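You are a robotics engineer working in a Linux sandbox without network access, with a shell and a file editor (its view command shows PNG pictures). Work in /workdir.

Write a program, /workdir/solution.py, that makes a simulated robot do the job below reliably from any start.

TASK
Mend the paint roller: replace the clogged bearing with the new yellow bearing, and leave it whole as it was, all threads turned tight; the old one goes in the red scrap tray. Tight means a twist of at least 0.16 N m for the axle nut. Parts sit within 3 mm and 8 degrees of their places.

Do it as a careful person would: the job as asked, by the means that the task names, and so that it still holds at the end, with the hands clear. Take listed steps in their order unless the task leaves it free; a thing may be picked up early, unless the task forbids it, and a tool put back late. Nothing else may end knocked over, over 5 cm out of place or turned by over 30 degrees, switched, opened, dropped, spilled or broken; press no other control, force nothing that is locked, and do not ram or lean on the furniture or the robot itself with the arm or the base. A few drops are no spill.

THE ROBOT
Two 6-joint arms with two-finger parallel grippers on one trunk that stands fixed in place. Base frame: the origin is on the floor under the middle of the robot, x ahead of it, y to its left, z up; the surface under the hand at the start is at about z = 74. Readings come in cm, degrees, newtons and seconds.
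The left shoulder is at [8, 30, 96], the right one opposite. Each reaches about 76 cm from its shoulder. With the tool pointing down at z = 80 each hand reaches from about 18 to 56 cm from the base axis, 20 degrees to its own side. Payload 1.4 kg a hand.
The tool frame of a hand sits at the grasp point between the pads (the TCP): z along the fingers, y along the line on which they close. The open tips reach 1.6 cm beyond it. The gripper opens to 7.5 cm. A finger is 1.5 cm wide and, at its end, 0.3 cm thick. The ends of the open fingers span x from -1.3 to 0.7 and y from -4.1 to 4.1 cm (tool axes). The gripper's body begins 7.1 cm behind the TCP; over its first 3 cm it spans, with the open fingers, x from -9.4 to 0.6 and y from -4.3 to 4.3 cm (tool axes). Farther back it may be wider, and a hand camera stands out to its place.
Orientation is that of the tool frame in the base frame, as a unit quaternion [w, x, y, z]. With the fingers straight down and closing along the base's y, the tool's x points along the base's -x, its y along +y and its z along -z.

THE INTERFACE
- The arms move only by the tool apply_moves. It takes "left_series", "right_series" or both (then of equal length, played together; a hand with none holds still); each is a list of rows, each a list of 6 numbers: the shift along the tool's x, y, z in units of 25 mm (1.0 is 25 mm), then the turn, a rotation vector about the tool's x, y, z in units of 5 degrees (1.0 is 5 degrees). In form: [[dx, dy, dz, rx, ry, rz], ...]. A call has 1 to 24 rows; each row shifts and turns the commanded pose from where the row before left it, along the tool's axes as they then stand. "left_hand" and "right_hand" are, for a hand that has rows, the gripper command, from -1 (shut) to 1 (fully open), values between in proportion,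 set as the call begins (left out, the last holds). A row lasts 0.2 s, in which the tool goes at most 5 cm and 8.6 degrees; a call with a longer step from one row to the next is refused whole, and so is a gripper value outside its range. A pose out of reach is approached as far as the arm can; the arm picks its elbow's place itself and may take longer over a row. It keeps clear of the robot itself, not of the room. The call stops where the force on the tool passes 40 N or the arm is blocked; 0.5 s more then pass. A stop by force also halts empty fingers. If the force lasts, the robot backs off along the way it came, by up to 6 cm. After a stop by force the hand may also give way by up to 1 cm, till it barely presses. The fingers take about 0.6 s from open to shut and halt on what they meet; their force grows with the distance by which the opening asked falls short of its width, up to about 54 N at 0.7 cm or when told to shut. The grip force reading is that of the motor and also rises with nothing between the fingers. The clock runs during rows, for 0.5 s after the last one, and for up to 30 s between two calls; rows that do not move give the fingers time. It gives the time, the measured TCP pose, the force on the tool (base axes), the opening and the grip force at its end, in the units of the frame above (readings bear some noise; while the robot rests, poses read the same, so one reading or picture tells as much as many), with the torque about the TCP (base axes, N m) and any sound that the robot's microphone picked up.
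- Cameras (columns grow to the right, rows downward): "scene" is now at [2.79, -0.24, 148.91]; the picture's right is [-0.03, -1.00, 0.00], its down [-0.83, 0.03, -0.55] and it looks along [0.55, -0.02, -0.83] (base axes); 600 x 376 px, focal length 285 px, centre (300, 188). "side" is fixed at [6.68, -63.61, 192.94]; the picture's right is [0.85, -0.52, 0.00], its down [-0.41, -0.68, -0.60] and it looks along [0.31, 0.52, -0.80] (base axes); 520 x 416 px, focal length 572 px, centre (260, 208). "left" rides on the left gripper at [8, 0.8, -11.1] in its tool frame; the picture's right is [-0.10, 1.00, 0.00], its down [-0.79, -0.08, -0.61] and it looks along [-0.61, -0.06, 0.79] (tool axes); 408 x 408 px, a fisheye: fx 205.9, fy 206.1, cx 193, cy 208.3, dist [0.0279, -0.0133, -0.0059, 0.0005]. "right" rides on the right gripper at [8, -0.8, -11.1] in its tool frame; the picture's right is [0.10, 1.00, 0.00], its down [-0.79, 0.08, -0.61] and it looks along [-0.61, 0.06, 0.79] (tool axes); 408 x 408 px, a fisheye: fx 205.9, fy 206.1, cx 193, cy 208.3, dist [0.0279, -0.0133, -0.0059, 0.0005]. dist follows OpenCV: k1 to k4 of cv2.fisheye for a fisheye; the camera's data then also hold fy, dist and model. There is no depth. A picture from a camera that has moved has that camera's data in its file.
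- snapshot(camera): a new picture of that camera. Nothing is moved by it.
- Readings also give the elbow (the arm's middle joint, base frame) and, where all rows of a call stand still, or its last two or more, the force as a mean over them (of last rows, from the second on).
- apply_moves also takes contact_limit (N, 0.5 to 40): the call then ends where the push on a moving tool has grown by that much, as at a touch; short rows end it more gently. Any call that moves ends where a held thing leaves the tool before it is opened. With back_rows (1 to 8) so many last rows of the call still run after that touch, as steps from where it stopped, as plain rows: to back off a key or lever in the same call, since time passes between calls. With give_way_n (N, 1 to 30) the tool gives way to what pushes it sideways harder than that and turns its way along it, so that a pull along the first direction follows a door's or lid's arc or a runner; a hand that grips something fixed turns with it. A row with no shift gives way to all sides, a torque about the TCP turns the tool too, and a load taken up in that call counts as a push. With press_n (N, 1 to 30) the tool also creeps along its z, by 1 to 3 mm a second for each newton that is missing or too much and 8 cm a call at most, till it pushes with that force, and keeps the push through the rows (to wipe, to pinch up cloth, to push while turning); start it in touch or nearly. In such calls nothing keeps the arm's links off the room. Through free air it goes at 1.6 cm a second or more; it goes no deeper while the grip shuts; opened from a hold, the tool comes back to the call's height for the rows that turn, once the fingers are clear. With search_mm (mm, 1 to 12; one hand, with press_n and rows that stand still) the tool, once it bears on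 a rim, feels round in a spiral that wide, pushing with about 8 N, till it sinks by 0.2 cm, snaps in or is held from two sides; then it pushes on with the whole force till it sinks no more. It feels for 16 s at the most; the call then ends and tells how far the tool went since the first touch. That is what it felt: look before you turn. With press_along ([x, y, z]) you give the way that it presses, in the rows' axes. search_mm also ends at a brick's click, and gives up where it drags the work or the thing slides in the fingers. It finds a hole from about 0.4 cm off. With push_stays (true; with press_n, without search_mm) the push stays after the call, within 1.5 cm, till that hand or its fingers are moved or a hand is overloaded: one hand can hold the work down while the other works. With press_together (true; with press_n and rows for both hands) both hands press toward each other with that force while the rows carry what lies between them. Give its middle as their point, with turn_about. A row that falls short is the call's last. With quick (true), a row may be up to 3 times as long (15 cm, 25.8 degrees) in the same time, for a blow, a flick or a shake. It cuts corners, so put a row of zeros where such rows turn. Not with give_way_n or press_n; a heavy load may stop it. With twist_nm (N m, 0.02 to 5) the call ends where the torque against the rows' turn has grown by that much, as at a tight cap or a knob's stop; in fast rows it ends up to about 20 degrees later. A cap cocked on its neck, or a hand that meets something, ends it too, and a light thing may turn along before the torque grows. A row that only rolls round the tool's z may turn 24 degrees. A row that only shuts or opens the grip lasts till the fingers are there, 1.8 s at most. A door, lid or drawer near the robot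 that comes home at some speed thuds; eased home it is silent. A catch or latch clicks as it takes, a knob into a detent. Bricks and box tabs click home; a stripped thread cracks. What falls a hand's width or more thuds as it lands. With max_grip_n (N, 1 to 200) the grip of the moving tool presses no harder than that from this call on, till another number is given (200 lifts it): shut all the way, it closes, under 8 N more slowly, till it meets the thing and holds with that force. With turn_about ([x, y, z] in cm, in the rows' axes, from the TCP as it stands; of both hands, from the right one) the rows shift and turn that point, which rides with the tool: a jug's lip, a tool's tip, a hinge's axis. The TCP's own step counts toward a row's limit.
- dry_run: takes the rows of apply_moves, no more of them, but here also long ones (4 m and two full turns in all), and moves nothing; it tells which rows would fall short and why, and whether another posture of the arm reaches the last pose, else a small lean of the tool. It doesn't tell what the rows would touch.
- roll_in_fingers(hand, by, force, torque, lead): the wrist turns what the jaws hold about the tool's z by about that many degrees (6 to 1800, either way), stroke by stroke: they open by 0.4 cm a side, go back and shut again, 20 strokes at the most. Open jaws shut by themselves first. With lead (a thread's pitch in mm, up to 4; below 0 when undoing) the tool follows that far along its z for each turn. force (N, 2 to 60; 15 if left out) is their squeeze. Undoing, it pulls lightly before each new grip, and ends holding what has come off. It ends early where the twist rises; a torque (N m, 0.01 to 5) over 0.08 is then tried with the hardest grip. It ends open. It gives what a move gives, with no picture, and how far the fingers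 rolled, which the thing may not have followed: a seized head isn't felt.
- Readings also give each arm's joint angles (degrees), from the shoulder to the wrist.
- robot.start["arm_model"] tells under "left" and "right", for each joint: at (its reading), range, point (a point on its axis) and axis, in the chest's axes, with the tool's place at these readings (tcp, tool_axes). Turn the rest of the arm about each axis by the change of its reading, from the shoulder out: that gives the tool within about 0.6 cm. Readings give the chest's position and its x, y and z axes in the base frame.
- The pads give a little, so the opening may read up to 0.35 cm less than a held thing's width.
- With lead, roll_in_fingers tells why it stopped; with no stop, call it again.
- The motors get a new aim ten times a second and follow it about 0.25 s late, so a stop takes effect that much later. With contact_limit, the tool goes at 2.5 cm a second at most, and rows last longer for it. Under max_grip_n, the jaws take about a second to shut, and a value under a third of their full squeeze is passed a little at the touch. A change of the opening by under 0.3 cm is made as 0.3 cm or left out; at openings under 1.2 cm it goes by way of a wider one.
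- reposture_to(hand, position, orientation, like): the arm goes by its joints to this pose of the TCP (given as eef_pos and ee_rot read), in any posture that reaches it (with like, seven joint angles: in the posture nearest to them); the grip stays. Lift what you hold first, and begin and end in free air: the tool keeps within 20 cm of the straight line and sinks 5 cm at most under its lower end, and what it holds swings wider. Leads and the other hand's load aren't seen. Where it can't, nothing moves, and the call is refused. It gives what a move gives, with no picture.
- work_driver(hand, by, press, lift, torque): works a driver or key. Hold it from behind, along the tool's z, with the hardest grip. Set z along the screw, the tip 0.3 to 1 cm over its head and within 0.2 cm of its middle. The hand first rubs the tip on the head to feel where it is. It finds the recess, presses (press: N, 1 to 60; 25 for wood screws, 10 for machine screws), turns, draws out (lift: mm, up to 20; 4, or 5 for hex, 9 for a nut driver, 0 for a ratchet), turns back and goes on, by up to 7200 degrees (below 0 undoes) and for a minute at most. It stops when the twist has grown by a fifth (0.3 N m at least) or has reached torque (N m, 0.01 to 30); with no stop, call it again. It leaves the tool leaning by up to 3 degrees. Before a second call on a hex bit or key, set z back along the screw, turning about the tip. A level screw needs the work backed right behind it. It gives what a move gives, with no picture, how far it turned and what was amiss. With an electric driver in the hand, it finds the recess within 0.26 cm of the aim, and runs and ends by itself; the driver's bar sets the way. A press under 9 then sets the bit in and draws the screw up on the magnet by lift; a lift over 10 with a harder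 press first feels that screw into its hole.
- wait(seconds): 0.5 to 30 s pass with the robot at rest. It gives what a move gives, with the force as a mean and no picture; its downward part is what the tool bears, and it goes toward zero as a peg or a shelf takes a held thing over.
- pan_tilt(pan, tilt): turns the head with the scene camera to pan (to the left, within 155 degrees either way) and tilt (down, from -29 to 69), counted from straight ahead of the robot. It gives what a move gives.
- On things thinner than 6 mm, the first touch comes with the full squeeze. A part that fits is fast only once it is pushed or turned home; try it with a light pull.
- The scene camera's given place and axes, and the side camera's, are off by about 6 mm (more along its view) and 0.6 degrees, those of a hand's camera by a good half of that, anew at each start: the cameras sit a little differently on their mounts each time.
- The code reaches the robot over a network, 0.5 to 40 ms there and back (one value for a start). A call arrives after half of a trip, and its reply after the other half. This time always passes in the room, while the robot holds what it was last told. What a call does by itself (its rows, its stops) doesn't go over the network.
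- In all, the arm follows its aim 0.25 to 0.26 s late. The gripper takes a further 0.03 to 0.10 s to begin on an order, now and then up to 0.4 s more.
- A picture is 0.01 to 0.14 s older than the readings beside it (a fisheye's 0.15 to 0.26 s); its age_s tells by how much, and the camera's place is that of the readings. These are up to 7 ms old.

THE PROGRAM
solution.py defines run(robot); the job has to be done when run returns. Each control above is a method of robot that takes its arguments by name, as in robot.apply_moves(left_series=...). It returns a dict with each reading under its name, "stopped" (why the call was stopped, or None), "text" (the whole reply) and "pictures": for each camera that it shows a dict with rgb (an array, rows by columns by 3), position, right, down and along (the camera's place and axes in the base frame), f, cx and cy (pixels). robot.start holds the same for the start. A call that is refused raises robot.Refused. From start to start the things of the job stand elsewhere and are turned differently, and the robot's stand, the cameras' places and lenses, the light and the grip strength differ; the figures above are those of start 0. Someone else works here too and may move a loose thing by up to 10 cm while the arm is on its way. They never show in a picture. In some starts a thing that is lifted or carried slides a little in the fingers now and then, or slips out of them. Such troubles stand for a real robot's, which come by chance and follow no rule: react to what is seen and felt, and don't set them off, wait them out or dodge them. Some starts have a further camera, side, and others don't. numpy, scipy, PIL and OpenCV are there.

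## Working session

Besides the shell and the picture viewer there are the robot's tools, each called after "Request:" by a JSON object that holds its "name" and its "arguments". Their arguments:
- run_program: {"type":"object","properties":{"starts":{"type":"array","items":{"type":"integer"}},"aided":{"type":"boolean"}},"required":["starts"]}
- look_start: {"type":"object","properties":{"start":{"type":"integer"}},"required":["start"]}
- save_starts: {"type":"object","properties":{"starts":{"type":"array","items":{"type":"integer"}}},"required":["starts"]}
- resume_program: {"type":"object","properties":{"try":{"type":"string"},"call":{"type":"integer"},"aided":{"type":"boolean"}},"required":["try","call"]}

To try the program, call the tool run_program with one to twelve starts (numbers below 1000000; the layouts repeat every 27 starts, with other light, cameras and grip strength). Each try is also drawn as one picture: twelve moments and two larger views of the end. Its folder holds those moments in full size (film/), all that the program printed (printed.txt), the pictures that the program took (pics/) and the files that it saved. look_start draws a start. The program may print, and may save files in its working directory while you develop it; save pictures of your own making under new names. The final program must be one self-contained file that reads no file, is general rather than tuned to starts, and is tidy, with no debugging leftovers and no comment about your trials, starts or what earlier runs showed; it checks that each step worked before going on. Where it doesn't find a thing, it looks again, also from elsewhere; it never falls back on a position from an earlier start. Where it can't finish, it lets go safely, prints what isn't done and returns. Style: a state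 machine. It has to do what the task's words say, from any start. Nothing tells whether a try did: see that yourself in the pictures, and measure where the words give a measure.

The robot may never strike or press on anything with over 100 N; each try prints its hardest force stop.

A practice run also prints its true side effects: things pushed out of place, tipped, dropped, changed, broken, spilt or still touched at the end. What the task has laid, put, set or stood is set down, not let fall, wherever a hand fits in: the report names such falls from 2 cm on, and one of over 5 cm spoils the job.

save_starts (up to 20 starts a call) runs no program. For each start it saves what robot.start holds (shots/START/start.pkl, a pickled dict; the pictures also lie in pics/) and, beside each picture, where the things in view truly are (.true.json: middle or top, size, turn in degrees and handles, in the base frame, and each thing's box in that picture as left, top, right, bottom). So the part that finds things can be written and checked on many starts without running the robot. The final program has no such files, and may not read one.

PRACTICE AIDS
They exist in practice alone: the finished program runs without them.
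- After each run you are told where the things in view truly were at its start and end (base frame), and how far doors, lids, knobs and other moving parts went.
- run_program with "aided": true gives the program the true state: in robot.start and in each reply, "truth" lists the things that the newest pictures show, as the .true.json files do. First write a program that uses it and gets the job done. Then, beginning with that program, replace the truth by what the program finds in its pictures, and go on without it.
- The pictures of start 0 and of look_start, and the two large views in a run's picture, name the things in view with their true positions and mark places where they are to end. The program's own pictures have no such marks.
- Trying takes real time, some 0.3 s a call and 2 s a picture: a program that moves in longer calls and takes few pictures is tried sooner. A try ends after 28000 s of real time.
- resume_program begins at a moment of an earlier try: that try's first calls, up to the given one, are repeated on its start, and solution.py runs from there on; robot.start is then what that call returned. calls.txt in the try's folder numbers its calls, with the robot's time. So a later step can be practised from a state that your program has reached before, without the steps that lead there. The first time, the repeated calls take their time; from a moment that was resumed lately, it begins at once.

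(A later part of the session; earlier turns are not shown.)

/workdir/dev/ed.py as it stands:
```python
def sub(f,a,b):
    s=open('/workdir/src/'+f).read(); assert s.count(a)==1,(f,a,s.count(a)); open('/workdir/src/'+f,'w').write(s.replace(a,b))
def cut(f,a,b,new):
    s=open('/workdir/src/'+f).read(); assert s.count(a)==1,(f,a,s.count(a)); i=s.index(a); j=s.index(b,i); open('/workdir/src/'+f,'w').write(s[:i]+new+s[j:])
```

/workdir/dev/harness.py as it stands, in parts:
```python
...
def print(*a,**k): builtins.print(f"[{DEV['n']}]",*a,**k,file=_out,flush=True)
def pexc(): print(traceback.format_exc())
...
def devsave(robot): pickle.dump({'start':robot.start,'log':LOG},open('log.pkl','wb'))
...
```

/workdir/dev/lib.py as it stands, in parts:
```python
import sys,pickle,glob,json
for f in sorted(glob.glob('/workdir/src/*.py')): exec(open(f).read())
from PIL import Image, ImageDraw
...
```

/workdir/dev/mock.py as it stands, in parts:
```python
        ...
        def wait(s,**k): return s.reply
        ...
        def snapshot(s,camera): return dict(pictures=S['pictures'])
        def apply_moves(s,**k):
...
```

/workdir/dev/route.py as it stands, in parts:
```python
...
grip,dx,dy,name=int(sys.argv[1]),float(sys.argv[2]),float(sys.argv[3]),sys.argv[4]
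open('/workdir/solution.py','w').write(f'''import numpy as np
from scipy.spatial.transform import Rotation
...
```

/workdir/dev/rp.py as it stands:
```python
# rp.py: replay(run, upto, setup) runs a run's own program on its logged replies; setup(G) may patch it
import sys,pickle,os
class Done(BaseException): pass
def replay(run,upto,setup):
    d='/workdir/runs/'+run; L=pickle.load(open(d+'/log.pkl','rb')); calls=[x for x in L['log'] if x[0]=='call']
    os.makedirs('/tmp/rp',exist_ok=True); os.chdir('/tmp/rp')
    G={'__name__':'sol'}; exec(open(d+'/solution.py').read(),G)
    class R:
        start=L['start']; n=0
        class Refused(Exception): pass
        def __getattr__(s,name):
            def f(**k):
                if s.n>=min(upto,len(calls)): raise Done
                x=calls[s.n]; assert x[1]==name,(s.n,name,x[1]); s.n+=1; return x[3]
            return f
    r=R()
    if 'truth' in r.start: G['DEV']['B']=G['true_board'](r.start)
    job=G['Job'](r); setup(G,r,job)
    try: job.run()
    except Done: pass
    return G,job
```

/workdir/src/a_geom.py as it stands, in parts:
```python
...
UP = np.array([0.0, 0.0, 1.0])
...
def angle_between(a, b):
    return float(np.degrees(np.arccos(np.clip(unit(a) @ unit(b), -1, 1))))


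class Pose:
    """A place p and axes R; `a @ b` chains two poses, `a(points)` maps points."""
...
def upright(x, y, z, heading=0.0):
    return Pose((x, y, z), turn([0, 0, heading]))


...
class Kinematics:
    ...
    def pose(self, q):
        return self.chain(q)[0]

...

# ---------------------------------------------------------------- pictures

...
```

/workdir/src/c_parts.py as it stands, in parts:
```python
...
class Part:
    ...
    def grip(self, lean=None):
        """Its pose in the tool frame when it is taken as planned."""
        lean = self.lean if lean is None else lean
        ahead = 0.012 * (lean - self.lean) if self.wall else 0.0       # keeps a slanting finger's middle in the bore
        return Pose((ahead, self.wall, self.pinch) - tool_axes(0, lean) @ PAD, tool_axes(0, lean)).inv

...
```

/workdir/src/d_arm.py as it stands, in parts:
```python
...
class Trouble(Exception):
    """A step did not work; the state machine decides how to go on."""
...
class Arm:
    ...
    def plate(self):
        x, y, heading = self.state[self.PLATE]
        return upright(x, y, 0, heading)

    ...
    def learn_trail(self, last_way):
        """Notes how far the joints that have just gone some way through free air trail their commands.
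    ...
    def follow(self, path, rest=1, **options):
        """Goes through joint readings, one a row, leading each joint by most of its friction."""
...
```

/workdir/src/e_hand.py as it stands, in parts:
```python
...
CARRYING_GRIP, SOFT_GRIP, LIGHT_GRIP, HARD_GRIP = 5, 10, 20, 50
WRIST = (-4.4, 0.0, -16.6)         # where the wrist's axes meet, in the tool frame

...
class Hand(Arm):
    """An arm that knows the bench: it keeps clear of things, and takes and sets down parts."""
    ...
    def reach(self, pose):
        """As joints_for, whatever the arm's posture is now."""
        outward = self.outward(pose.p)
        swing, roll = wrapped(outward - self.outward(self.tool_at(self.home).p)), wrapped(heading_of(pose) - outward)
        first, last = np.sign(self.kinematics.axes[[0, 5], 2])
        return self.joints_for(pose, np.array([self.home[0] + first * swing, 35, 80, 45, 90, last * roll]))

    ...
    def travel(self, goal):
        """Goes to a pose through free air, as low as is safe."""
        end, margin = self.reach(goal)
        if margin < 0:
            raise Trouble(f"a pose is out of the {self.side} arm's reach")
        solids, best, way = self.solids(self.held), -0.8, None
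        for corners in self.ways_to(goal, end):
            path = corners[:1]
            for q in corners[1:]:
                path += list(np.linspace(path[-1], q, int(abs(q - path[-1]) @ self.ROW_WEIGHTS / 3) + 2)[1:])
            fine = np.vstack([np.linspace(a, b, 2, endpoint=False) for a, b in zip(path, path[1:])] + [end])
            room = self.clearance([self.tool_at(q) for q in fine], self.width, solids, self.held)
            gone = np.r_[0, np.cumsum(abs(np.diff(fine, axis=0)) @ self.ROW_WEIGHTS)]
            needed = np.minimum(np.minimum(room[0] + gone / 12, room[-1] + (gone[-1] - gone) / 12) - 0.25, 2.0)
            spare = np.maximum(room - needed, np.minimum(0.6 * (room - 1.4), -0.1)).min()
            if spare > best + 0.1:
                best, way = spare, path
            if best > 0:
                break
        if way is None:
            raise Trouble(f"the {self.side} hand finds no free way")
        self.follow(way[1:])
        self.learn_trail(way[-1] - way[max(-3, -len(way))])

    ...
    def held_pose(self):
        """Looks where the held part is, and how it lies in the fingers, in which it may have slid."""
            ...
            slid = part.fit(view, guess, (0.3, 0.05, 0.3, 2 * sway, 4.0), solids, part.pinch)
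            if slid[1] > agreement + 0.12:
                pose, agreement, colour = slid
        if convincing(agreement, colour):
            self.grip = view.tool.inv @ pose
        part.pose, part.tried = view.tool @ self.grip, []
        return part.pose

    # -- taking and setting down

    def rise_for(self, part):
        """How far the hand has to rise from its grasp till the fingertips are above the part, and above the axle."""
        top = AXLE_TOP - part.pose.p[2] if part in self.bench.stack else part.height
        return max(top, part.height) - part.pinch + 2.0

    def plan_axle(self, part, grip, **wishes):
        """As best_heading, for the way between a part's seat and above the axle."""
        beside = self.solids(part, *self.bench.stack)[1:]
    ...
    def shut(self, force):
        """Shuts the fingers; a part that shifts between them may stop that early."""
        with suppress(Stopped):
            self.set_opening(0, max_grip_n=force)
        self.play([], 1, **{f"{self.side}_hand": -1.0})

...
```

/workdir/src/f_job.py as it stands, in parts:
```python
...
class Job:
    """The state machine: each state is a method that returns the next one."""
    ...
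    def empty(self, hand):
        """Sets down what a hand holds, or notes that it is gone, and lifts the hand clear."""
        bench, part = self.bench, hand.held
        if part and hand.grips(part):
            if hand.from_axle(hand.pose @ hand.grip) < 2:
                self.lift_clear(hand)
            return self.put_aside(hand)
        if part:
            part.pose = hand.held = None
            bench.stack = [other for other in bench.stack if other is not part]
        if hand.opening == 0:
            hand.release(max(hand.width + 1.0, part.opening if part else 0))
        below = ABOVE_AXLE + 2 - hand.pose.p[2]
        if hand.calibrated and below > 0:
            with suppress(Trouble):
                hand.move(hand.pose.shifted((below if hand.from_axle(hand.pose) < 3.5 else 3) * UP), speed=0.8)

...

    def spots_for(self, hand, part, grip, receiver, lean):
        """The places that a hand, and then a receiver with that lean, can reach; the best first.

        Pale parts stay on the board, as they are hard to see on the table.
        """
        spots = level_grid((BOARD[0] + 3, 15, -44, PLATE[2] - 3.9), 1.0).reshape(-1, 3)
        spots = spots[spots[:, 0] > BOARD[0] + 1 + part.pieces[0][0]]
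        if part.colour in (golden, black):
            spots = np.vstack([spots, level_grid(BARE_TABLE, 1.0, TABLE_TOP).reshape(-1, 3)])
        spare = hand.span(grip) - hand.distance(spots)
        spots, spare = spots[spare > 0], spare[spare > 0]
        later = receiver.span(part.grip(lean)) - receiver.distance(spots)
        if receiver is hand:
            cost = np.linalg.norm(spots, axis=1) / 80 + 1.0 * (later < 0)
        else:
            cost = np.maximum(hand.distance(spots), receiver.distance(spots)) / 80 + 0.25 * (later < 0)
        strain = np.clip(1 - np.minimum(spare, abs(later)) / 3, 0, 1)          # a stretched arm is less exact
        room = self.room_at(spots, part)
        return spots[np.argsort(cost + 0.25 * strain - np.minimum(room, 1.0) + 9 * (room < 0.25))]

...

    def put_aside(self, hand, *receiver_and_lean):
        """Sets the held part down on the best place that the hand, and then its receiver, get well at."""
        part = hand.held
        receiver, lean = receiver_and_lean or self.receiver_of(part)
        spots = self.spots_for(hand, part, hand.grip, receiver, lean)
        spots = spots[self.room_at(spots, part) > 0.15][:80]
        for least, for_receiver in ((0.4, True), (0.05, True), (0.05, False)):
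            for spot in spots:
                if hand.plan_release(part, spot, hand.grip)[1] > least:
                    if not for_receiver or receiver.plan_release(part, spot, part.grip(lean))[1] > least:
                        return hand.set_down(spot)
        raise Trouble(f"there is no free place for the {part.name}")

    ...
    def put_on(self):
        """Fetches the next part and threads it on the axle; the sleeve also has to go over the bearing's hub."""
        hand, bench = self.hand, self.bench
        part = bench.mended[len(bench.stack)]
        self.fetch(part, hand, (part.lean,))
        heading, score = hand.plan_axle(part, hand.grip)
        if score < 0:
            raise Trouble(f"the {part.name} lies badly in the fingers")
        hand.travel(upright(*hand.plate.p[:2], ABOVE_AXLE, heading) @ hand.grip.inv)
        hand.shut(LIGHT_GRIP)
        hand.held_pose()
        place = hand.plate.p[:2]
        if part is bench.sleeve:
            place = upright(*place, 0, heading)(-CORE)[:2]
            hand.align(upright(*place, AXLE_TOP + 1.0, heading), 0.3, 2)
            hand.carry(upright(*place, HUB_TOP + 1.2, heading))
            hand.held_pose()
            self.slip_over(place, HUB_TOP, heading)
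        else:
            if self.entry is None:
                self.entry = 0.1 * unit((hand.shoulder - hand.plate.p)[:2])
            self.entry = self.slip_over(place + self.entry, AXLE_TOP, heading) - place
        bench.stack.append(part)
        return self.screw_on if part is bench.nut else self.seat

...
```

Request:
{"name": "resume_program", "arguments": {"try": "056_start434", "call": 176, "aided": true}}

```text
start 434: the program ran to its end; ended at 332 s after 5 calls; force stops 0; side effects: none; picture: runs/060_start434/film.png
truly, at the start (base frame, cm): new yellow bearing middle [40.6, 7.6, 75.7], turned -43.0 degrees; short roller sleeve middle [48.0, 18.0, 83.3], turned -90.0 degrees; black end bearing middle [48.0, 18.0, 88.3], turned -90.0 degrees; axle nut middle [48.0, 18.0, 89.7], turned -90.0 degrees; clogged bearing middle [48.0, 18.0, 78.7], turned -90.0 degrees; roller scrap top [56.0, -33.5, 75.3], turned -90.0 degrees; red scrap tray middle [56.0, -33.5, 76.0], turned -90.0 degrees; clamped roller frame middle [55.7, 18.0, 82.6], turned -90.0 degrees; roller work board middle [57.0, -8.0, 74.4], turned -90.0 degrees; wax pot middle [79.7, 27.0, 77.1], turned -90.0 degrees; green touch-up pot middle [79.7, 19.0, 77.5], turned -90.0 degrees
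truly, at the end (base frame, cm): new yellow bearing middle [40.6, 7.6, 75.7], turned -43.0 degrees; short roller sleeve middle [48.0, 18.0, 83.3], turned -90.0 degrees; black end bearing middle [48.0, 18.0, 88.3], turned -90.0 degrees; axle nut middle [23.5, -0.3, 5.8], turned 35.0 degrees; roller scrap top [56.0, -33.5, 75.3], turned -90.0 degrees; clamped roller frame middle [55.7, 18.0, 82.6], turned -90.0 degrees; roller work board middle [57.0, -8.0, 74.4], turned -90.0 degrees; red scrap tray middle [56.0, -33.5, 76.0], turned -90.0 degrees; green touch-up pot middle [79.7, 19.0, 77.5], turned -90.0 degrees; wax pot middle [79.7, 27.0, 77.1], turned -90.0 degrees
325.3 [47.9, 16.77, 94.69] 2.5 5.4 [([47.9, 18.0, 92.5], 0)] []
329.4 [48.03, 8.61, 95.85] 0.0 0.0 [([23.5, -0.3, 5.8], 90)] ['heard: thud, thud', 'stopped in row 14 (left hand): the held thing left']
None None None None [([23.5, -0.3, 5.8], 90)] []
```

```bash
cd /workdir; cat > solution.py <<'E'
import numpy as np
from scipy.spatial.transform import Rotation
def run(robot):
    def tell(r): print(r.get('clock'),r.get('left_eef_pos'),r.get('left_width'),r.get('left_finger_force'),[(t['centre'],t['tilt']) for t in r.get('truth',[]) if 'axle nut' in t['name']],[l[:50] for l in r['text'].split('\n') if 'heard' in l or 'stopped' in l])
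    robot.apply_moves(left_series=[[0]*6]*3,left_hand=-1.0,max_grip_n=5)
    r=robot.apply_moves(left_series=[[0]*6],left_hand=-1.0); tell(r)
    w,x,y,z=r['left_ee_rot']; R=Rotation.from_quat([x,y,z,w]).as_matrix()
    for n in (4,3,2,1,1,1,1,1,1):
        r=robot.apply_moves(left_series=[[*map(float,R.T@[0,-0.6,0]/2.5),0,0,0]]*n); tell(r)
        if r['stopped']: break
    for k in range(3): tell(robot.wait(seconds=0.5))
    tell(robot.snapshot(camera='scene'))
E
```

```text
(no output)
```

Request:
{"name": "resume_program", "arguments": {"try": "056_start434", "call": 176, "aided": true}}

```text
start 434: the program ran to its end; ended at 333 s after 10 calls; force stops 0; side effects: none; picture: runs/061_start434/film.png
truly, at the start (base frame, cm): new yellow bearing middle [40.6, 7.6, 75.7], turned -43.0 degrees; short roller sleeve middle [48.0, 18.0, 83.3], turned -90.0 degrees; black end bearing middle [48.0, 18.0, 88.3], turned -90.0 degrees; axle nut middle [48.0, 18.0, 89.7], turned -90.0 degrees; clogged bearing middle [48.0, 18.0, 78.7], turned -90.0 degrees; roller scrap top [56.0, -33.5, 75.3], turned -90.0 degrees; red scrap tray middle [56.0, -33.5, 76.0], turned -90.0 degrees; clamped roller frame middle [55.7, 18.0, 82.6], turned -90.0 degrees; roller work board middle [57.0, -8.0, 74.4], turned -90.0 degrees; wax pot middle [79.7, 27.0, 77.1], turned -90.0 degrees; green touch-up pot middle [79.7, 19.0, 77.5], turned -90.0 degrees
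truly, at the end (base frame, cm): new yellow bearing middle [40.6, 7.6, 75.7], turned -43.0 degrees; short roller sleeve middle [48.0, 18.0, 83.3], turned -90.0 degrees; black end bearing middle [48.0, 18.0, 88.3], turned -90.0 degrees; axle nut middle [65.9, 11.3, 75.6], turned -123.0 degrees; roller scrap top [56.0, -33.5, 75.3], turned -90.0 degrees; clamped roller frame middle [55.7, 18.0, 82.6], turned -90.0 degrees; roller work board middle [57.0, -8.0, 74.4], turned -90.0 degrees; red scrap tray middle [56.0, -33.5, 76.0], turned -90.0 degrees; green touch-up pot middle [79.7, 19.0, 77.5], turned -90.0 degrees; wax pot middle [79.7, 27.0, 77.1], turned -90.0 degrees
325.3 [47.96, 16.81, 94.62] 2.48 8.9 [([48.0, 18.0, 92.4], 0)] []
326.7 [47.9, 14.36, 95.61] 2.48 8.8 [([48.0, 15.7, 93.4], 2)] []
327.8 [47.89, 12.52, 95.71] 2.48 9.0 [([48.1, 14.0, 93.5], 2)] []
328.8 [48.0, 11.28, 95.69] 2.48 8.8 [([48.2, 12.8, 93.4], 2)] []
330.2 [48.06, 10.67, 95.92] 1.12 0.0 [([66.8, 10.8, 76.1], 56)] ['heard: thud', 'stopped in row 1 (left hand): the held thing left ']
331.2 [48.09, 10.72, 95.93] 0.0 5.2 [([65.9, 11.3, 75.6], 0)] []
332.2 [48.09, 10.72, 95.93] 0.0 5.4 [([65.9, 11.3, 75.6], 0)] []
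333.3 [48.09, 10.72, 95.93] 0.0 5.2 [([65.9, 11.3, 75.6], 0)] []
None None None None [([65.9, 11.3, 75.6], 0)] []
```

```bash
cd /workdir
cat > /tmp/e.py <<'E'
exec(open('/workdir/dev/ed.py').read())
sub('e_hand.py','''        """Goes to a pose through free air, as low as is safe."""
''','''        """Goes to a pose through free air, as low as is safe; on the way it keeps an eye on what it holds."""
''')
sub('e_hand.py','''        self.follow(way[1:])
        self.learn_trail(''','''        grip, legs = self.grip, np.array_split(way[1:], 1 + (len(way) // LEG if self.held else 0))
        for leg in legs[:-1]:
            self.follow(leg)
            self.check_hold(grip)
        self.follow(legs[-1])
        self.learn_trail(''')
sub('e_hand.py','''WRIST = (-4.4''','''LEG = 12                           # the rows of a carry between two looks at the part
WRIST = (-4.4''')
sub('e_hand.py','''    # -- taking and setting down
''','''    def check_hold(self, grip):
        """Looks whether the held part still lies in the fingers as it did."""
        self.held_pose()
        pinch = self.held.pinch * UP
        if np.linalg.norm(self.grip(pinch) - grip(pinch)) > 0.3 or angle_between(self.grip.R[:, 2], grip.R[:, 2]) > 6:
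            raise Trouble(f"the {self.held.name} has slid in the fingers")

    # -- taking and setting down
''')
sub('f_job.py','''        hand.travel(upright(*hand.plate.p[:2], ABOVE_AXLE, heading) @ hand.grip.inv)
        hand.shut(LIGHT_GRIP)
        hand.held_pose()
''','''        grip = hand.grip
        hand.travel(upright(*hand.plate.p[:2], ABOVE_AXLE, heading) @ grip.inv)
        hand.shut(LIGHT_GRIP)
        if part is bench.new:              # only at its planned lean does the hand get down beside the axle
            hand.check_hold(grip)
        else:
            hand.held_pose()
''')
sub('f_job.py','''    def spots_for(self, hand, part, grip, receiver, lean):
        """The places that a hand, and then a receiver with that lean, can reach; the best first.
''','''    def spots_for(self, hand, part, grip, receiver, lean, near=None):
        """The places that a hand, and then a receiver with that lean, can reach; the best, or best near a point, first.
''')
sub('f_job.py','''        strain = np.clip(''','''        if near is not None:
            cost += np.linalg.norm((spots - near)[:, :2], axis=1) / 10
        strain = np.clip(''')
sub('f_job.py','''    def put_aside(self, hand, *receiver_and_lean):''','''    def put_aside(self, hand, *receiver_and_lean, near=None):''')
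sub('f_job.py','''hand.grip, receiver, lean)
''','''hand.grip, receiver, lean, near)
''')
sub('f_job.py','''            return self.put_aside(hand)
''','''            return self.put_aside(hand, near=hand.pose.p)
''')
E
python3 /tmp/e.py
cat > dev/resume.py <<'E'
# resume.py RUN CALL METHOD CODE_FILE: solution.py = src + harness + the run's Job state at the first entry of Hand.METHOD after CALL + CODE (defines go(job))
import sys,pickle,base64,glob,io
exec(open('/workdir/dev/rp.py').read())
run,call,method,code=sys.argv[1],int(sys.argv[2]),sys.argv[3],open(sys.argv[4]).read()
def setup(G,r,job):
    cls,name=method.split('.'); f=getattr(G[cls],name)
    def g(self,*a,**k):
        if r.n>=call: print('stopped at call',r.n); raise Done
        return f(self,*a,**k)
    setattr(G[cls],name,g)
G,job=replay(run,10**6,setup)
def plain(x):
    if isinstance(x,G['Pose']): return ('Pose',x.p,x.R)
    if isinstance(x,G['Part']): return ('Part',x.name)
    if isinstance(x,G['Arm']): return ('Hand',x.side)
    if isinstance(x,list): return [plain(y) for y in x]
    if isinstance(x,dict): return ('dict',[(plain(k),plain(v)) for k,v in x.items()])
    return x
def fields(o,*but): return {k:plain(v) for k,v in vars(o).items() if k not in but}
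S=dict(job=fields(job,'link','bench','hands'),bench={k:plain(getattr(job.bench,k)) for k in('stack','tray','in_tray')},
       parts=[{k:plain(getattr(p,k)) for k in('pose','flats','tried')} for p in job.bench.parts],
       hands=[fields(h,'link','bench','kinematics') for h in job.hands],B=plain(G['DEV']['B']))
st=job.link.robot.start; S['start']={k:v for k,v in st.items() if k!='pictures'}
S['start']['pictures']={c:{k:(v[:4,:4] if k=='rgb' else v) for k,v in p.items()} for c,p in st['pictures'].items()}
S['reply']={k:v for k,v in job.link.reply.items() if k!='pictures'}
src=''.join(open(f).read() for f in sorted(glob.glob('/workdir/src/*.py')))+open('/workdir/dev/harness.py').read()
open('/workdir/solution.py','w').write(src+f'\nSTATE={base64.b64encode(pickle.dumps(S))!r}\n'+'''
def restored(robot):
    import base64
    S=pickle.loads(base64.b64decode(STATE))
    class Old: start=S['start']
    for p in Old.start['pictures'].values(): p['rgb']=np.full((408,408,3),150,np.uint8)
    job=Job(Old); job.link.robot=robot; job.link.reply=S['reply']
    def back(x):
        if isinstance(x,list): return [back(y) for y in x]
        if isinstance(x,tuple) and x and isinstance(x[0],str):
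            if x[0]=='Pose': return Pose(x[1],x[2])
            if x[0]=='Part': return next(p for p in job.bench.parts if p.name==x[1])
            if x[0]=='Hand': return next(h for h in job.hands if h.side==x[1])
            if x[0]=='dict': return {back(k):back(v) for k,v in x[1]}
        return x
    for o,d in [(job,S['job']),(job.bench,S['bench']),*zip(job.bench.parts,S['parts']),*zip(job.hands,S['hands'])]:
        for k,v in d.items(): setattr(o,k,back(v))
    DEV['B']=back(S['B']); return job
def run(robot):
    try: go(restored(robot))
    except Exception: pexc()
    finally: devsave(robot)
'''+code)
E
cat > /tmp/go.py <<'E'
def go(job):
    def once(*a): del job.fetch
    job.fetch=once; job.survey=job.put_on
    seat=job.seat
    job.seat=lambda: seat() and None
    job.run()
E
python3 dev/resume.py 056_start430 336 Hand.travel /tmp/go.py; python3 -m py_compile solution.py; grep -n "class View" -A22 src/a_geom.py | head -40
```

```text
stopped at call 336
164:class View:
165-    """A picture with its lens and its camera's pose."""
166-
167-    def __init__(self, picture):
168-        level = np.percentile(np.mean(picture["rgb"], 2), 80) + 1          # cameras differ widely in their exposure
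169-        self.rgb = np.float32(picture["rgb"] * (np.clip(level, 140, 185) / level))
170-        axes = np.array([picture["right"], picture["down"], picture["along"]]).T
171-        self.pose = Pose(picture["position"], Rotation.from_matrix(axes).as_matrix())
172-        self.focal = np.array([picture["f"], picture.get("fy", picture["f"])])
173-        self.centre = np.array([picture["cx"], picture["cy"]]) - 0.5
174-        self.fisheye = picture["dist"] if picture.get("model") == "fisheye" else None
175-        self.free = np.ones(self.rgb.shape[:2], bool)
176-        self.tints, self.screens = None, []        # screens: solids that hide things in this picture alone
177-
178-    def bend(self, angle):
179-        k, a = self.fisheye, angle * angle
180-        return 1 + a * (k[0] + a * (k[1] + a * (k[2] + a * k[3])))
181-
182-    def project(self, points, pose=None):
183-        pose = pose or self.pose
184-        X = (np.asarray(points, float) - pose.p) @ pose.R
185-        if self.fisheye is None:
186-            return X[..., :2] / np.maximum(X[..., 2:], 1e-3) * self.focal + self.centre
```

```bash
cd /workdir && ls && wc -l src/*.py && cat dev/resume.py && cat /tmp/go.py && cat dev/build.sh
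```

```text
__pycache__
dev
frozen
old
pics
runs
shots
solution.py
src
start0
tmp
  291 src/a_geom.py
  141 src/b_board.py
  204 src/c_parts.py
  322 src/d_arm.py
  461 src/e_hand.py
  530 src/f_job.py
 1949 total
# resume.py RUN CALL METHOD CODE_FILE: solution.py = src + harness + the run's Job state at the first entry of Hand.METHOD after CALL + CODE (defines go(job))
import sys,pickle,base64,glob,io
exec(open('/workdir/dev/rp.py').read())
run,call,method,code=sys.argv[1],int(sys.argv[2]),sys.argv[3],open(sys.argv[4]).read()
def setup(G,r,job):
    cls,name=method.split('.'); f=getattr(G[cls],name)
    def g(self,*a,**k):
        if r.n>=call: print('stopped at call',r.n); raise Done
        return f(self,*a,**k)
    setattr(G[cls],name,g)
G,job=replay(run,10**6,setup)
def plain(x):
    if isinstance(x,G['Pose']): return ('Pose',x.p,x.R)
    if isinstance(x,G['Part']): return ('Part',x.name)
    if isinstance(x,G['Arm']): return ('Hand',x.side)
    if isinstance(x,list): return [plain(y) for y in x]
    if isinstance(x,dict): return ('dict',[(plain(k),plain(v)) for k,v in x.items()])
    return x
def fields(o,*but): return {k:plain(v) for k,v in vars(o).items() if k not in but}
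S=dict(job=fields(job,'link','bench','hands'),bench={k:plain(getattr(job.bench,k)) for k in('stack','tray','in_tray')},
       parts=[{k:plain(getattr(p,k)) for k in('pose','flats','tried')} for p in job.bench.parts],
       hands=[fields(h,'link','bench','kinematics') for h in job.hands],B=plain(G['DEV']['B']))
st=job.link.robot.start; S['start']={k:v for k,v in st.items() if k!='pictures'}
S['start']['pictures']={c:{k:(v[:4,:4] if k=='rgb' else v) for k,v in p.items()} for c,p in st['pictures'].items()}
S['reply']={k:v for k,v in job.link.reply.items() if k!='pictures'}
src=''.join(open(f).read() for f in sorted(glob.glob('/workdir/src/*.py')))+open('/workdir/dev/harness.py').read()
open('/workdir/solution.py','w').write(src+f'\nSTATE={base64.b64encode(pickle.dumps(S))!r}\n'+'''
def restored(robot):
    import base64
    S=pickle.loads(base64.b64decode(STATE))
    class Old: start=S['start']
    for p in Old.start['pictures'].values(): p['rgb']=np.full((408,408,3),150,np.uint8)
    job=Job(Old); job.link.robot=robot; job.link.reply=S['reply']
    def back(x):
        if isinstance(x,list): return [back(y) for y in x]
        if isinstance(x,tuple) and x and isinstance(x[0],str):
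            if x[0]=='Pose': return Pose(x[1],x[2])
            if x[0]=='Part': return next(p for p in job.bench.parts if p.name==x[1])
            if x[0]=='Hand': return next(h for h in job.hands if h.side==x[1])
            if x[0]=='dict': return {back(k):back(v) for k,v in x[1]}
        return x
    for o,d in [(job,S['job']),(job.bench,S['bench']),*zip(job.bench.parts,S['parts']),*zip(job.hands,S['hands'])]:
        for k,v in d.items(): setattr(o,k,back(v))
    DEV['B']=back(S['B']); return job
def run(robot):
    try: go(restored(robot))
    except Exception: pexc()
    finally: devsave(robot)
'''+code)
def go(job):
    def once(*a): del job.fetch
    job.fetch=once; job.survey=job.put_on
    seat=job.seat
    job.seat=lambda: seat() and None
    job.run()
#!/bin/bash
cd /workdir; cat src/*.py dev/harness.py "$@" > solution.py; python3 -m py_compile solution.py
```

```bash
cd /workdir && cat src/e_hand.py
```

```text
# ---------------------------------------------------------------- a hand at the bench

CARRYING_GRIP, SOFT_GRIP, LIGHT_GRIP, HARD_GRIP = 5, 10, 20, 50
LEG = 12                           # the rows of a carry between two looks at the part
WRIST = (-4.4, 0.0, -16.6)         # where the wrist's axes meet, in the tool frame


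def hand_balls(width):
    """Centres in the tool frame, and radii, of balls that cover the gripper, the wrist and the camera."""
    balls = []
    for z in np.arange(1.4, -6.3, -0.95):
        back, thick = min(0.0, 1.03 * z - 1.4), 0.3 * (2.2 - z)
        for x in np.linspace(0.7 - thick / 2, back + thick / 2, int(2 + (0.7 - back) / (thick + 0.5))):
            balls += [(x, side * (width + thick) / 2, z, thick / 2 + 0.15) for side in (-1, 1)]
    balls += [(x, y, -8.6, 1.7) for x in np.linspace(-8, -0.9, 4) for y in np.linspace(-3, 3, 5)]
    balls += [(-4.4, 0, z, 3.6) for z in (-12, -15, -18, -21, -24)]
    balls += [(x, 0, -13.2, 1.5) for x in (1, 3, 5)] + [(8.4, 0, -12.2, 3.0)]
    balls = np.array(balls)
    return balls[:, :3], balls[:, 3]


class Bench:
    """What stands where; `stack` lists the parts on the axle from below."""

    def __init__(self):
        self.parts = self.clogged, self.new, self.sleeve, self.end_bearing, self.nut = roller_parts()
        self.stack = [self.clogged, self.sleeve, self.end_bearing, self.nut]
        self.mended = [self.new, self.sleeve, self.end_bearing, self.nut]
        for part in self.stack:
            part.pose = upright(0, 0, part.seat)
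        self.end_bearing.flats = 22.5
        self.tray, self.in_tray = None, False


class Hand(Arm):
    """An arm that knows the bench: it keeps clear of things, and takes and sets down parts."""
    ROW_WEIGHTS = np.array([1.0, 1.0, 0.7, 0.45, 0.4, 0.4])     # bounds on the tool's way, in cm for a joint's degree

    def __init__(self, link, side, bench):
        super().__init__(link, side)
        self.bench, self.held, self.grip = bench, None, None
        self.calibrated, self.resting = False, None

    def solids(self, *but):
        """What stands on the bench, the axle first, and the arm's own foot."""
        solids = frame_solids(self.plate) + self.body(self.board)[:2]
        for part in self.bench.parts:
            if part.pose and part not in but:
                solids += part.solids()
        if self.bench.tray and self.bench.tray not in but:
            solids += tray_walls(self.bench.tray)
        return solids

    def floor(self, points, margin=0.0):
        """The height of the table, the board, the tray or the base plate under points, or within a margin of them."""
        levels = [(PLATE, self.plate, PLATE_TOP), (TRAY, self.bench.tray, TRAY_FLOOR), (BOARD, Pose(), 0.0)]
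        levels = [(inset(bounds, pose.inv(points)) > -margin, z) for bounds, pose, z in levels if pose]
        return np.select(*zip(*levels), TABLE_TOP)

    # -- planning

    def distance(self, points):
        """The level distance from the shoulder to points."""
        return np.linalg.norm((points - self.shoulder)[..., :2], axis=-1)

    def from_axle(self, pose):
        return np.linalg.norm((pose.p - self.plate.p)[:2])

    def outward(self, point):
        """The heading from the shoulder to a point."""
        x, y, _ = point - self.shoulder
        return np.degrees(np.arctan2(y, x))

    def reach(self, pose):
        """As joints_for, whatever the arm's posture is now."""
        outward = self.outward(pose.p)
        swing, roll = wrapped(outward - self.outward(self.tool_at(self.home).p)), wrapped(heading_of(pose) - outward)
        first, last = np.sign(self.kinematics.axes[[0, 5], 2])
        return self.joints_for(pose, np.array([self.home[0] + first * swing, 35, 80, 45, 90, last * roll]))

    def wrist_motor(self, pose):
        """The centres of two balls round the motor that stands out from the wrist, however the hand is rolled."""
        across = np.cross(UP, pose(WRIST) - self.shoulder)
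        return pose(WRIST) + np.outer((4, 8), unit(np.cross(pose.R[:, 2], across)))

    def clearance(self, poses, width, solids, load=None):
        """The least room that the hand, and the part in it, have at each of the poses."""
        centres, radii = hand_balls(width)
        if load is not None:
            disc = np.vstack([circle(14) * (load.radius - 0.5), circle(6) * (load.radius - 0.5) / 2, np.zeros(3)])
            rims = np.vstack([disc + z * UP for z in np.linspace(0.5, load.height - 0.5, int(load.height) + 1)])
            centres, radii = np.vstack([centres, self.grip(rims)]), np.r_[radii, np.full(len(rims), 0.6)]
        points, radii = np.vstack([np.vstack([pose(centres), self.wrist_motor(pose)]) for pose in poses]), np.r_[radii, 4, 4]
        behind = BOARD[1] - points[:, 0]           # other things stand behind the board
        limits = [behind, 4 * (points[:, 2] - self.floor(points, 0.5))]
        room = np.min([solid.distance(points) for solid in solids] + limits, axis=0)
        return (room.reshape(len(poses), -1) - radii).min(1)

    def best_lean(self, part, leans):
        """The first lean, of those given, with which the hand gets well at a part, and its score."""
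        scores = [min(self.plan_grasp(part, lean)[1], 0.85) for lean in leans]
        return leans[np.argmax(scores)], max(scores)

    def span(self, grip):
        """How far from its shoulder the hand gets well at a part on the board with that grip."""
        near, far, way = 30.0, 64.0, unit(-self.shoulder[:2])
        while far - near > 0.5:
            middle = (near + far) / 2
            place = np.r_[self.shoulder[:2] + middle * way, 2.5]
            fine = any(self.reach(upright(*place, self.outward(place) + roll) @ grip.inv)[1] > 8 for roll in (0, 105, -105))
            near, far = (middle, far) if fine else (near, middle)
        return near

    def best_heading(self, place, grip, rise, width, solids, flats=None, tried=()):
        """The heading at which a part with that grip is best reached at a place and above it, and a score (usable from 0).

        Headings that meet the part's flats come first, and those that have been tried come last.
        """
        best, outward = (None, -9.0), self.outward(place)
        options = [(roll, 1.0 if flats is None else 0.1) for roll in range(-110, 111, 10)]
        if flats is not None:
            options += [(roll, 1.0) for roll in np.arange((flats - outward) % 45 - 135, 111, 45) if roll > -111]
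        for roll, weight in options:
            tool = upright(*place, outward + roll) @ grip.inv
            margin = self.reach(tool.shifted(rise * UP))[1]
            if margin > 2:
                margin = min(margin, self.reach(tool)[1])
                room = self.clearance([tool.shifted(z * UP) for z in np.linspace(0, rise + 5, 7)], width, solids).min()
                score = min((margin - 2) / 13, (room - 0.5) / 2, 1.0) * (1 - abs(roll) / 1000)
                if score > 0:
                    score *= weight * 0.5 ** sum(abs(wrapped(outward + roll - heading)) < 25 for heading in tried)
                if score > best[1]:
                    best = (outward + roll, score)
        return best

    def raised(self, pose, z):
        """The joint readings for a pose raised to a height, drawn in or out and leant as far as the reach asks, or None."""
        heading = turn([0, 0, self.outward(pose.p)])
        for k in (*range(12), -2, -4, -6):
            q, margin = self.reach(pose.nudged(np.r_[heading @ (-k, 0, z - pose.p[2]), heading @ (0, -2 * k, 0)]))
            if margin > 2:
                return q

    def ways_to(self, goal, end):
        """Ways to a pose as lists of joint readings: ever higher ones, then such as pass nearer to the shoulder."""
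        here = self.tool_at(self.aim)
        for inward in (0, 9):
            up, down = [self.aim], [end]
            for z in range(0, 37, 3):
                up += [self.raised(here, z)] if z > here.p[2] + 0.5 else []
                down += [self.raised(goal, z)] if z > goal.p[2] + 0.5 else []
                if up[-1] is None or down[-1] is None:
                    break
                halfway = self.tool_at((up[-1] + down[-1]) / 2)
                halfway = halfway.shifted(turn([0, 0, self.outward(halfway.p)]) @ (-inward, 0, 0))
                between = [self.raised(halfway, halfway.p[2])] if inward else []
                if all(q is not None for q in between):
                    yield up + between + down[::-1]

    def travel(self, goal):
        """Goes to a pose through free air, as low as is safe; on the way it keeps an eye on what it holds."""
        end, margin = self.reach(goal)
        if margin < 0:
            raise Trouble(f"a pose is out of the {self.side} arm's reach")
        solids, best, way = self.solids(self.held), -0.8, None
        for corners in self.ways_to(goal, end):
            path = corners[:1]
            for q in corners[1:]:
                path += list(np.linspace(path[-1], q, int(abs(q - path[-1]) @ self.ROW_WEIGHTS / 3) + 2)[1:])
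            fine = np.vstack([np.linspace(a, b, 2, endpoint=False) for a, b in zip(path, path[1:])] + [end])
            room = self.clearance([self.tool_at(q) for q in fine], self.width, solids, self.held)
            gone = np.r_[0, np.cumsum(abs(np.diff(fine, axis=0)) @ self.ROW_WEIGHTS)]
            needed = np.minimum(np.minimum(room[0] + gone / 12, room[-1] + (gone[-1] - gone) / 12) - 0.25, 2.0)
            spare = np.maximum(room - needed, np.minimum(0.6 * (room - 1.4), -0.1)).min()
            if spare > best + 0.1:
                best, way = spare, path
            if best > 0:
                break
        if way is None:
            raise Trouble(f"the {self.side} hand finds no free way")
        grip, legs = self.grip, np.array_split(way[1:], 1 + (len(way) // LEG if self.held else 0))
        for leg in legs[:-1]:
            self.follow(leg)
            self.check_hold(grip)
        self.follow(legs[-1])
        self.learn_trail(way[-1] - way[max(-3, -len(way))])

    def stand_by(self):
        """Lifts the hand from where it starts, and swings it out to its own side."""
        if self.resting is not None:
            return self.park()
        self.move(self.pose.shifted([-2, 0, 9]))
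        way = self.kinematics.points[0, 1] * self.kinematics.axes[0, 2]
        out = np.sign(self.kinematics.points[0, 1]) * self.outward(self.pose.p)
        self.resting = self.aim + np.eye(6)[0] * np.sign(way) * max(35 - out, 0)
        self.follow(np.linspace(self.aim, self.resting, 9)[1:])

    def park(self):
        if abs(self.aim - self.resting).max() > 1:
            self.travel(self.tool_at(self.resting))

    def overlook(self, point, roll=0.0, lean=15.0):
        """Takes a picture from above a point, or from as near to that as the arm gets."""
        outward = turn([0, 0, self.outward(point)])
        beyond = max(self.distance(point) - 38, 0)
        place = np.r_[point[:2], AXLE_TOP + 6] - outward @ (beyond + 2, 0, 0)
        self.travel(Pose(place, outward @ turn([0, -lean, 0]) @ tool_axes(roll)))
        return self.look()

    def calibrate(self, point):
        """Learns from views of the board how the hand and its camera truly lie."""
        for _ in range(3):
            self.forget()
            self.set_opening(7.5)
            views = [self.overlook(point)]
            if self.calibrate_mount():
                self.forget()
                views += [self.overlook(point, roll) for roll in (0, 50, -50, 0)]
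                self.calibrated = min(view.agreement for view in views[-2:]) > 0.55
                if self.calibrated:
                    return
            point = point - 6 * unit(point - (9, -26, 0))
        raise Trouble(f"the {self.side} hand's camera does not make out the board")

    # -- seeing parts

    def look(self):
        if self.held:
            self.held.pose = self.pose @ self.grip
        return self.take_view(self.solids())

    def measure(self, part, view, spread=0.3):
        """Finds a standing part near where it was, or near the axle if it is on it; returns the agreement, or 0."""
        guess = part.pose
        if part in self.bench.stack:
            guess, spread = upright(*self.plate.p[:2], guess.p[2]), 0.13
        pose, agreement, colour = part.fit(view, guess, (spread, spread, 0.04, 0.3, 0.3), self.solids(part))
        found = convincing(agreement, colour)
        part.pose = upright(*pose.p[:2], guess.p[2]) if found else guess
        return agreement * found

    def spot(self, part, view):
        """Looks for a lost part all over a picture; returns the best pose, if there is one."""
        solids, best, found = self.solids(part), 0.6, None
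        others = [other for other in self.bench.parts if other.pose and other is not part]
        for place in part.likely_places(view, solids):
            if any(np.linalg.norm((other.pose.p - place)[:2]) < other.radius for other in others):
                continue
            guess = upright(*place[:2], self.floor(place, part.radius / 2))
            pose, agreement, colour = part.fit(view, guess, (0.5, 0.5, 0.04, 0.3, 0.3), solids)
            if min(agreement, colour) > best:
                best, found = min(agreement, colour), upright(*pose.p[:2], guess.p[2])
        return found

    def held_pose(self):
        """Looks where the held part is, and how it lies in the fingers, in which it may have slid."""
        view, part = self.look(), self.held
        if not self.grips(part):
            raise Trouble(f"the {part.name} has slipped out of the fingers")
        guess, solids, sway = view.tool @ self.grip, self.solids(part), 1.0 if part.wall else 0.3
        pose, agreement, colour = part.fit(view, guess, (0.1, 0.04, 0.05, sway, 0.7), solids, part.pinch)
        if agreement < 0.65 or np.linalg.norm(pose.p - guess.p) > 0.15:
            slid = part.fit(view, guess, (0.3, 0.05, 0.3, 2 * sway, 4.0), solids, part.pinch)
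            if slid[1] > agreement + 0.12:
                pose, agreement, colour = slid
        if convincing(agreement, colour):
            self.grip = view.tool.inv @ pose
        part.pose, part.tried = view.tool @ self.grip, []
        return part.pose

    def check_hold(self, grip):
        """Looks whether the held part still lies in the fingers as it did."""
        self.held_pose()
        pinch = self.held.pinch * UP
        if np.linalg.norm(self.grip(pinch) - grip(pinch)) > 0.3 or angle_between(self.grip.R[:, 2], grip.R[:, 2]) > 6:
            raise Trouble(f"the {self.held.name} has slid in the fingers")

    # -- taking and setting down

    def rise_for(self, part):
        """How far the hand has to rise from its grasp till the fingertips are above the part, and above the axle."""
        top = AXLE_TOP - part.pose.p[2] if part in self.bench.stack else part.height
        return max(top, part.height) - part.pinch + 2.0

    def plan_axle(self, part, grip, **wishes):
        """As best_heading, for the way between a part's seat and above the axle."""
        beside = self.solids(part, *self.bench.stack)[1:]
        place = np.r_[self.plate.p[:2], part.seat]
        return self.best_heading(place, grip, ABOVE_AXLE - part.seat, part.opening, beside, **wishes)

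    def plan_grasp(self, part, lean=None):
        """On the axle, fingers that miss a part's flats would twist it, and wedge it in the core."""
        if part in self.bench.stack:
            return self.plan_axle(part, part.grip(lean), flats=part.flats, tried=part.tried)
        rise, solids = self.rise_for(part), self.solids(part)
        return self.best_heading(part.pose.p, part.grip(lean), rise, part.opening, solids, tried=part.tried)

    def plan_release(self, part, place, grip):
        return self.best_heading(place, grip, 2.5, part.opening, self.solids(part))

    def hover_over(self, part, lean=None):
        """Brings the open fingers above a part, wherever it has got to; returns the heading."""
        for _ in range(5):
            heading, score = self.plan_grasp(part, lean)
            if score < 0:
                raise Trouble(f"the {self.side} hand cannot get at the {part.name}")
            expected = part.pose.p
            self.set_opening(part.opening)
            self.travel(upright(*expected + self.rise_for(part) * UP, heading) @ part.grip(lean).inv)
            if not self.measure(part, self.look()) and part not in self.bench.stack:
                break
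            if np.linalg.norm(part.pose.p - expected) < 1.0:
                part.tried.append(heading)
                return heading
        raise Trouble(f"the {part.name} is not where it was")

    def approach(self, part, lean=None, higher=0.0):
        """Brings the open fingers round a part; tells whether they got down that far."""
        def grasp(above=0.0):
            return upright(*part.pose.p + (higher + above) * UP, heading) @ part.grip(lean).inv

        heading, ready = self.hover_over(part, lean), 1.6 if part.wall else 0.7
        self.move(grasp(self.rise_for(part)), speed=0.4, rest=0)
        self.move(grasp(ready), speed=0.8)
        if not self.measure(part, self.look(), 0.15) and part not in self.bench.stack:
            raise Trouble(f"the {part.name} is not between the fingers")
        self.settle(grasp(ready), 0.08 if part.wall else 0.3, 0.3)
        self.move(grasp(0.1), speed=0.2)
        return self.settle(grasp(), 0.12, 0.08, tries=8)[2] > (-0.22 if part.wall else -0.3)

    def grips(self, part):
        return self.opening == 0 and abs(self.width - part.width) < 0.4

    def shut(self, force):
        """Shuts the fingers; a part that shifts between them may stop that early."""
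        with suppress(Stopped):
            self.set_opening(0, max_grip_n=force)
        self.play([], 1, **{f"{self.side}_hand": -1.0})

    def ease(self):
        """A small part needs little grip in free air, and a firm one would shoot it away if it slipped."""
        if not self.held.wall:
            self.shut(CARRYING_GRIP)

    def hold(self, part):
        """Notes how a standing part lies in the fingers that have shut on it."""
        view, sway = self.look(), 2.0 if part.wall else 0.3
        part.pose = upright(*part.pose.p, heading_of(view.tool))
        pose, agreement, _ = part.fit(view, part.pose, (0.13, 0.13, 0.04, sway, sway), self.solids(part), part.height / 2)
        self.held, self.grip = part, view.tool.inv @ (pose if agreement > 0.45 else part.pose)

    def take(self, part, lean=None, higher=0.0):
        """Grasps a part; where the fingers meet something wider or narrower, they try higher or lower."""
        for _ in range(4):
            if self.approach(part, lean, higher):
                self.shut(LIGHT_GRIP)
                if not self.grips(part):
                    higher += 0.2 * np.sign(self.width - part.width)
                else:
                    self.hold(part)
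                    ahead, _, above = (self.grip.inv @ part.grip(lean))((0, 0, part.pinch)) - (part.pinch + higher) * UP
                    if abs(ahead) < 0.5 and -0.4 < above < (0.22 if part.wall else 0.4):
                        return
            self.let_go(part, part.pose)
        raise Trouble(f"the fingers get no good hold of the {part.name}")

    def carry(self, pose, speed=0.6):
        self.move(pose @ self.grip.inv, speed=speed)

    def align(self, pose, within=0.06, looks=4):
        """Brings the held part to a pose by sight."""
        for _ in range(looks):
            self.settle(pose, 0.8 * within, 0.1 + within / 2, self.grip, 6 if self.held.wall else 12)
            error = self.held_pose().step_to(pose)
            if np.hypot(*error[:2]) < within and abs(error[2]) < 0.15 + within and np.hypot(*error[3:5]) < 1.0 + 4 * within:
                break

    def tap(self, pose, depth):
        """Lowers the held part from just above a pose to below it; returns the height that it gets to.

        Only the shoulder moves, so that the other joints keep the aim by their friction.
        """
        q = self.joints_for(pose @ self.grip.inv)[0]
        down = np.eye(6)[1] / (pose.p[2] - (self.tool_at(q + np.eye(6)[1]) @ self.grip).p[2])
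        above = self.tool_at(q - 0.3 * down) @ self.grip
        self.carry(above.shifted(0.1 * UP), 0.3)
        self.align(above, self.held.slack, 3)
        q = self.read_joints()
        way = (self.pose @ self.grip).p[2] - pose.p[2] + depth
        self.follow([q + d * down for d in np.linspace(0, way, 7)[1:]])
        felt = (self.pose @ self.grip).p[2]
        return max(felt, self.held_pose().p[2])

    def press(self, pose):
        """Presses the held part straight down toward a pose, harder and harder, and eases off again."""
        def height():
            return (self.pose @ self.grip).p[2] - pose.p[2]

        def straight():
            return self.joints_for(pose.shifted(height() * UP) @ self.grip.inv)[0]

        self.shut(HARD_GRIP)
        correction = np.zeros(6)
        with suppress(Stopped):
            for force in range(7, 35, 3):
                q = straight()
                lever = np.degrees(derivative(lambda d: self.tool_at(q + d)(PAD)[2], 6)) / 100
                push = self.trail.mean(0) + correction - force * lever / self.STIFFNESS
                self.play(np.linspace(self.command, q + push, 4)[1:], 1)
                correction += 0.5 * (straight() - self.read_joints())
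                if height() < -0.25:
                    break
        self.aim = straight()
        self.play(np.linspace(self.command, self.aim + self.trail.mean(0), 6)[1:], 1)

    def let_go(self, part, place):
        """Opens where the part stands, and rises clear of it."""
        tool = self.pose
        part.pose, self.held = upright(*place.p), None
        if part.flats is not None:
            part.flats = heading_of(tool)
        self.release(max(part.opening, self.width + 1.0))
        self.move(tool.shifted(self.rise_for(part) * UP), speed=0.8)

    def pick_up(self, part, lean=None):
        self.take(part, lean)
        self.ease()
        self.carry(upright(*part.pose.p + 2.5 * UP, heading_of(self.pose)))
        self.held_pose()

    def bring_over(self, place):
        """Carries the held part to just above a place; returns its pose on that place."""
        heading, score = self.plan_release(self.held, place, self.grip)
        if score < 0:
            raise Trouble(f"the {self.side} hand cannot set the {self.held.name} down there")
        self.travel(upright(*place + 2.5 * UP, heading) @ self.grip.inv)
        return upright(*place, heading)

    def set_down(self, place, within=0.4):
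        """Stands the held part on a place."""
        part, goal = self.held, self.bring_over(place)
        self.held_pose()
        self.carry(goal.shifted(0.7 * UP))
        self.settle(goal.shifted(0.6 * UP), within, 0.3, self.grip)
        self.carry(goal.shifted(-0.25 * UP), 0.25)
        self.let_go(part, upright(*self.held_pose().p[:2], place[2]))
        if not self.measure(part, self.look()):
            raise Trouble(f"the {part.name} does not stand where it was set down")

    def lower_and_open(self):
        """The last resort: lowers a held part where it is, till it touches something, and lets go."""
        if self.held:
            for _ in range(8):
                before = (self.pose @ self.grip).p
                with suppress(Stopped):
                    self.move(self.pose.shifted((self.floor(before) - before[2]) * UP), speed=0.4, contact_limit=12)
                if (self.pose @ self.grip).p[2] > before[2] - 0.2:
                    break
            self.let_go(self.held, self.pose @ self.grip)
```

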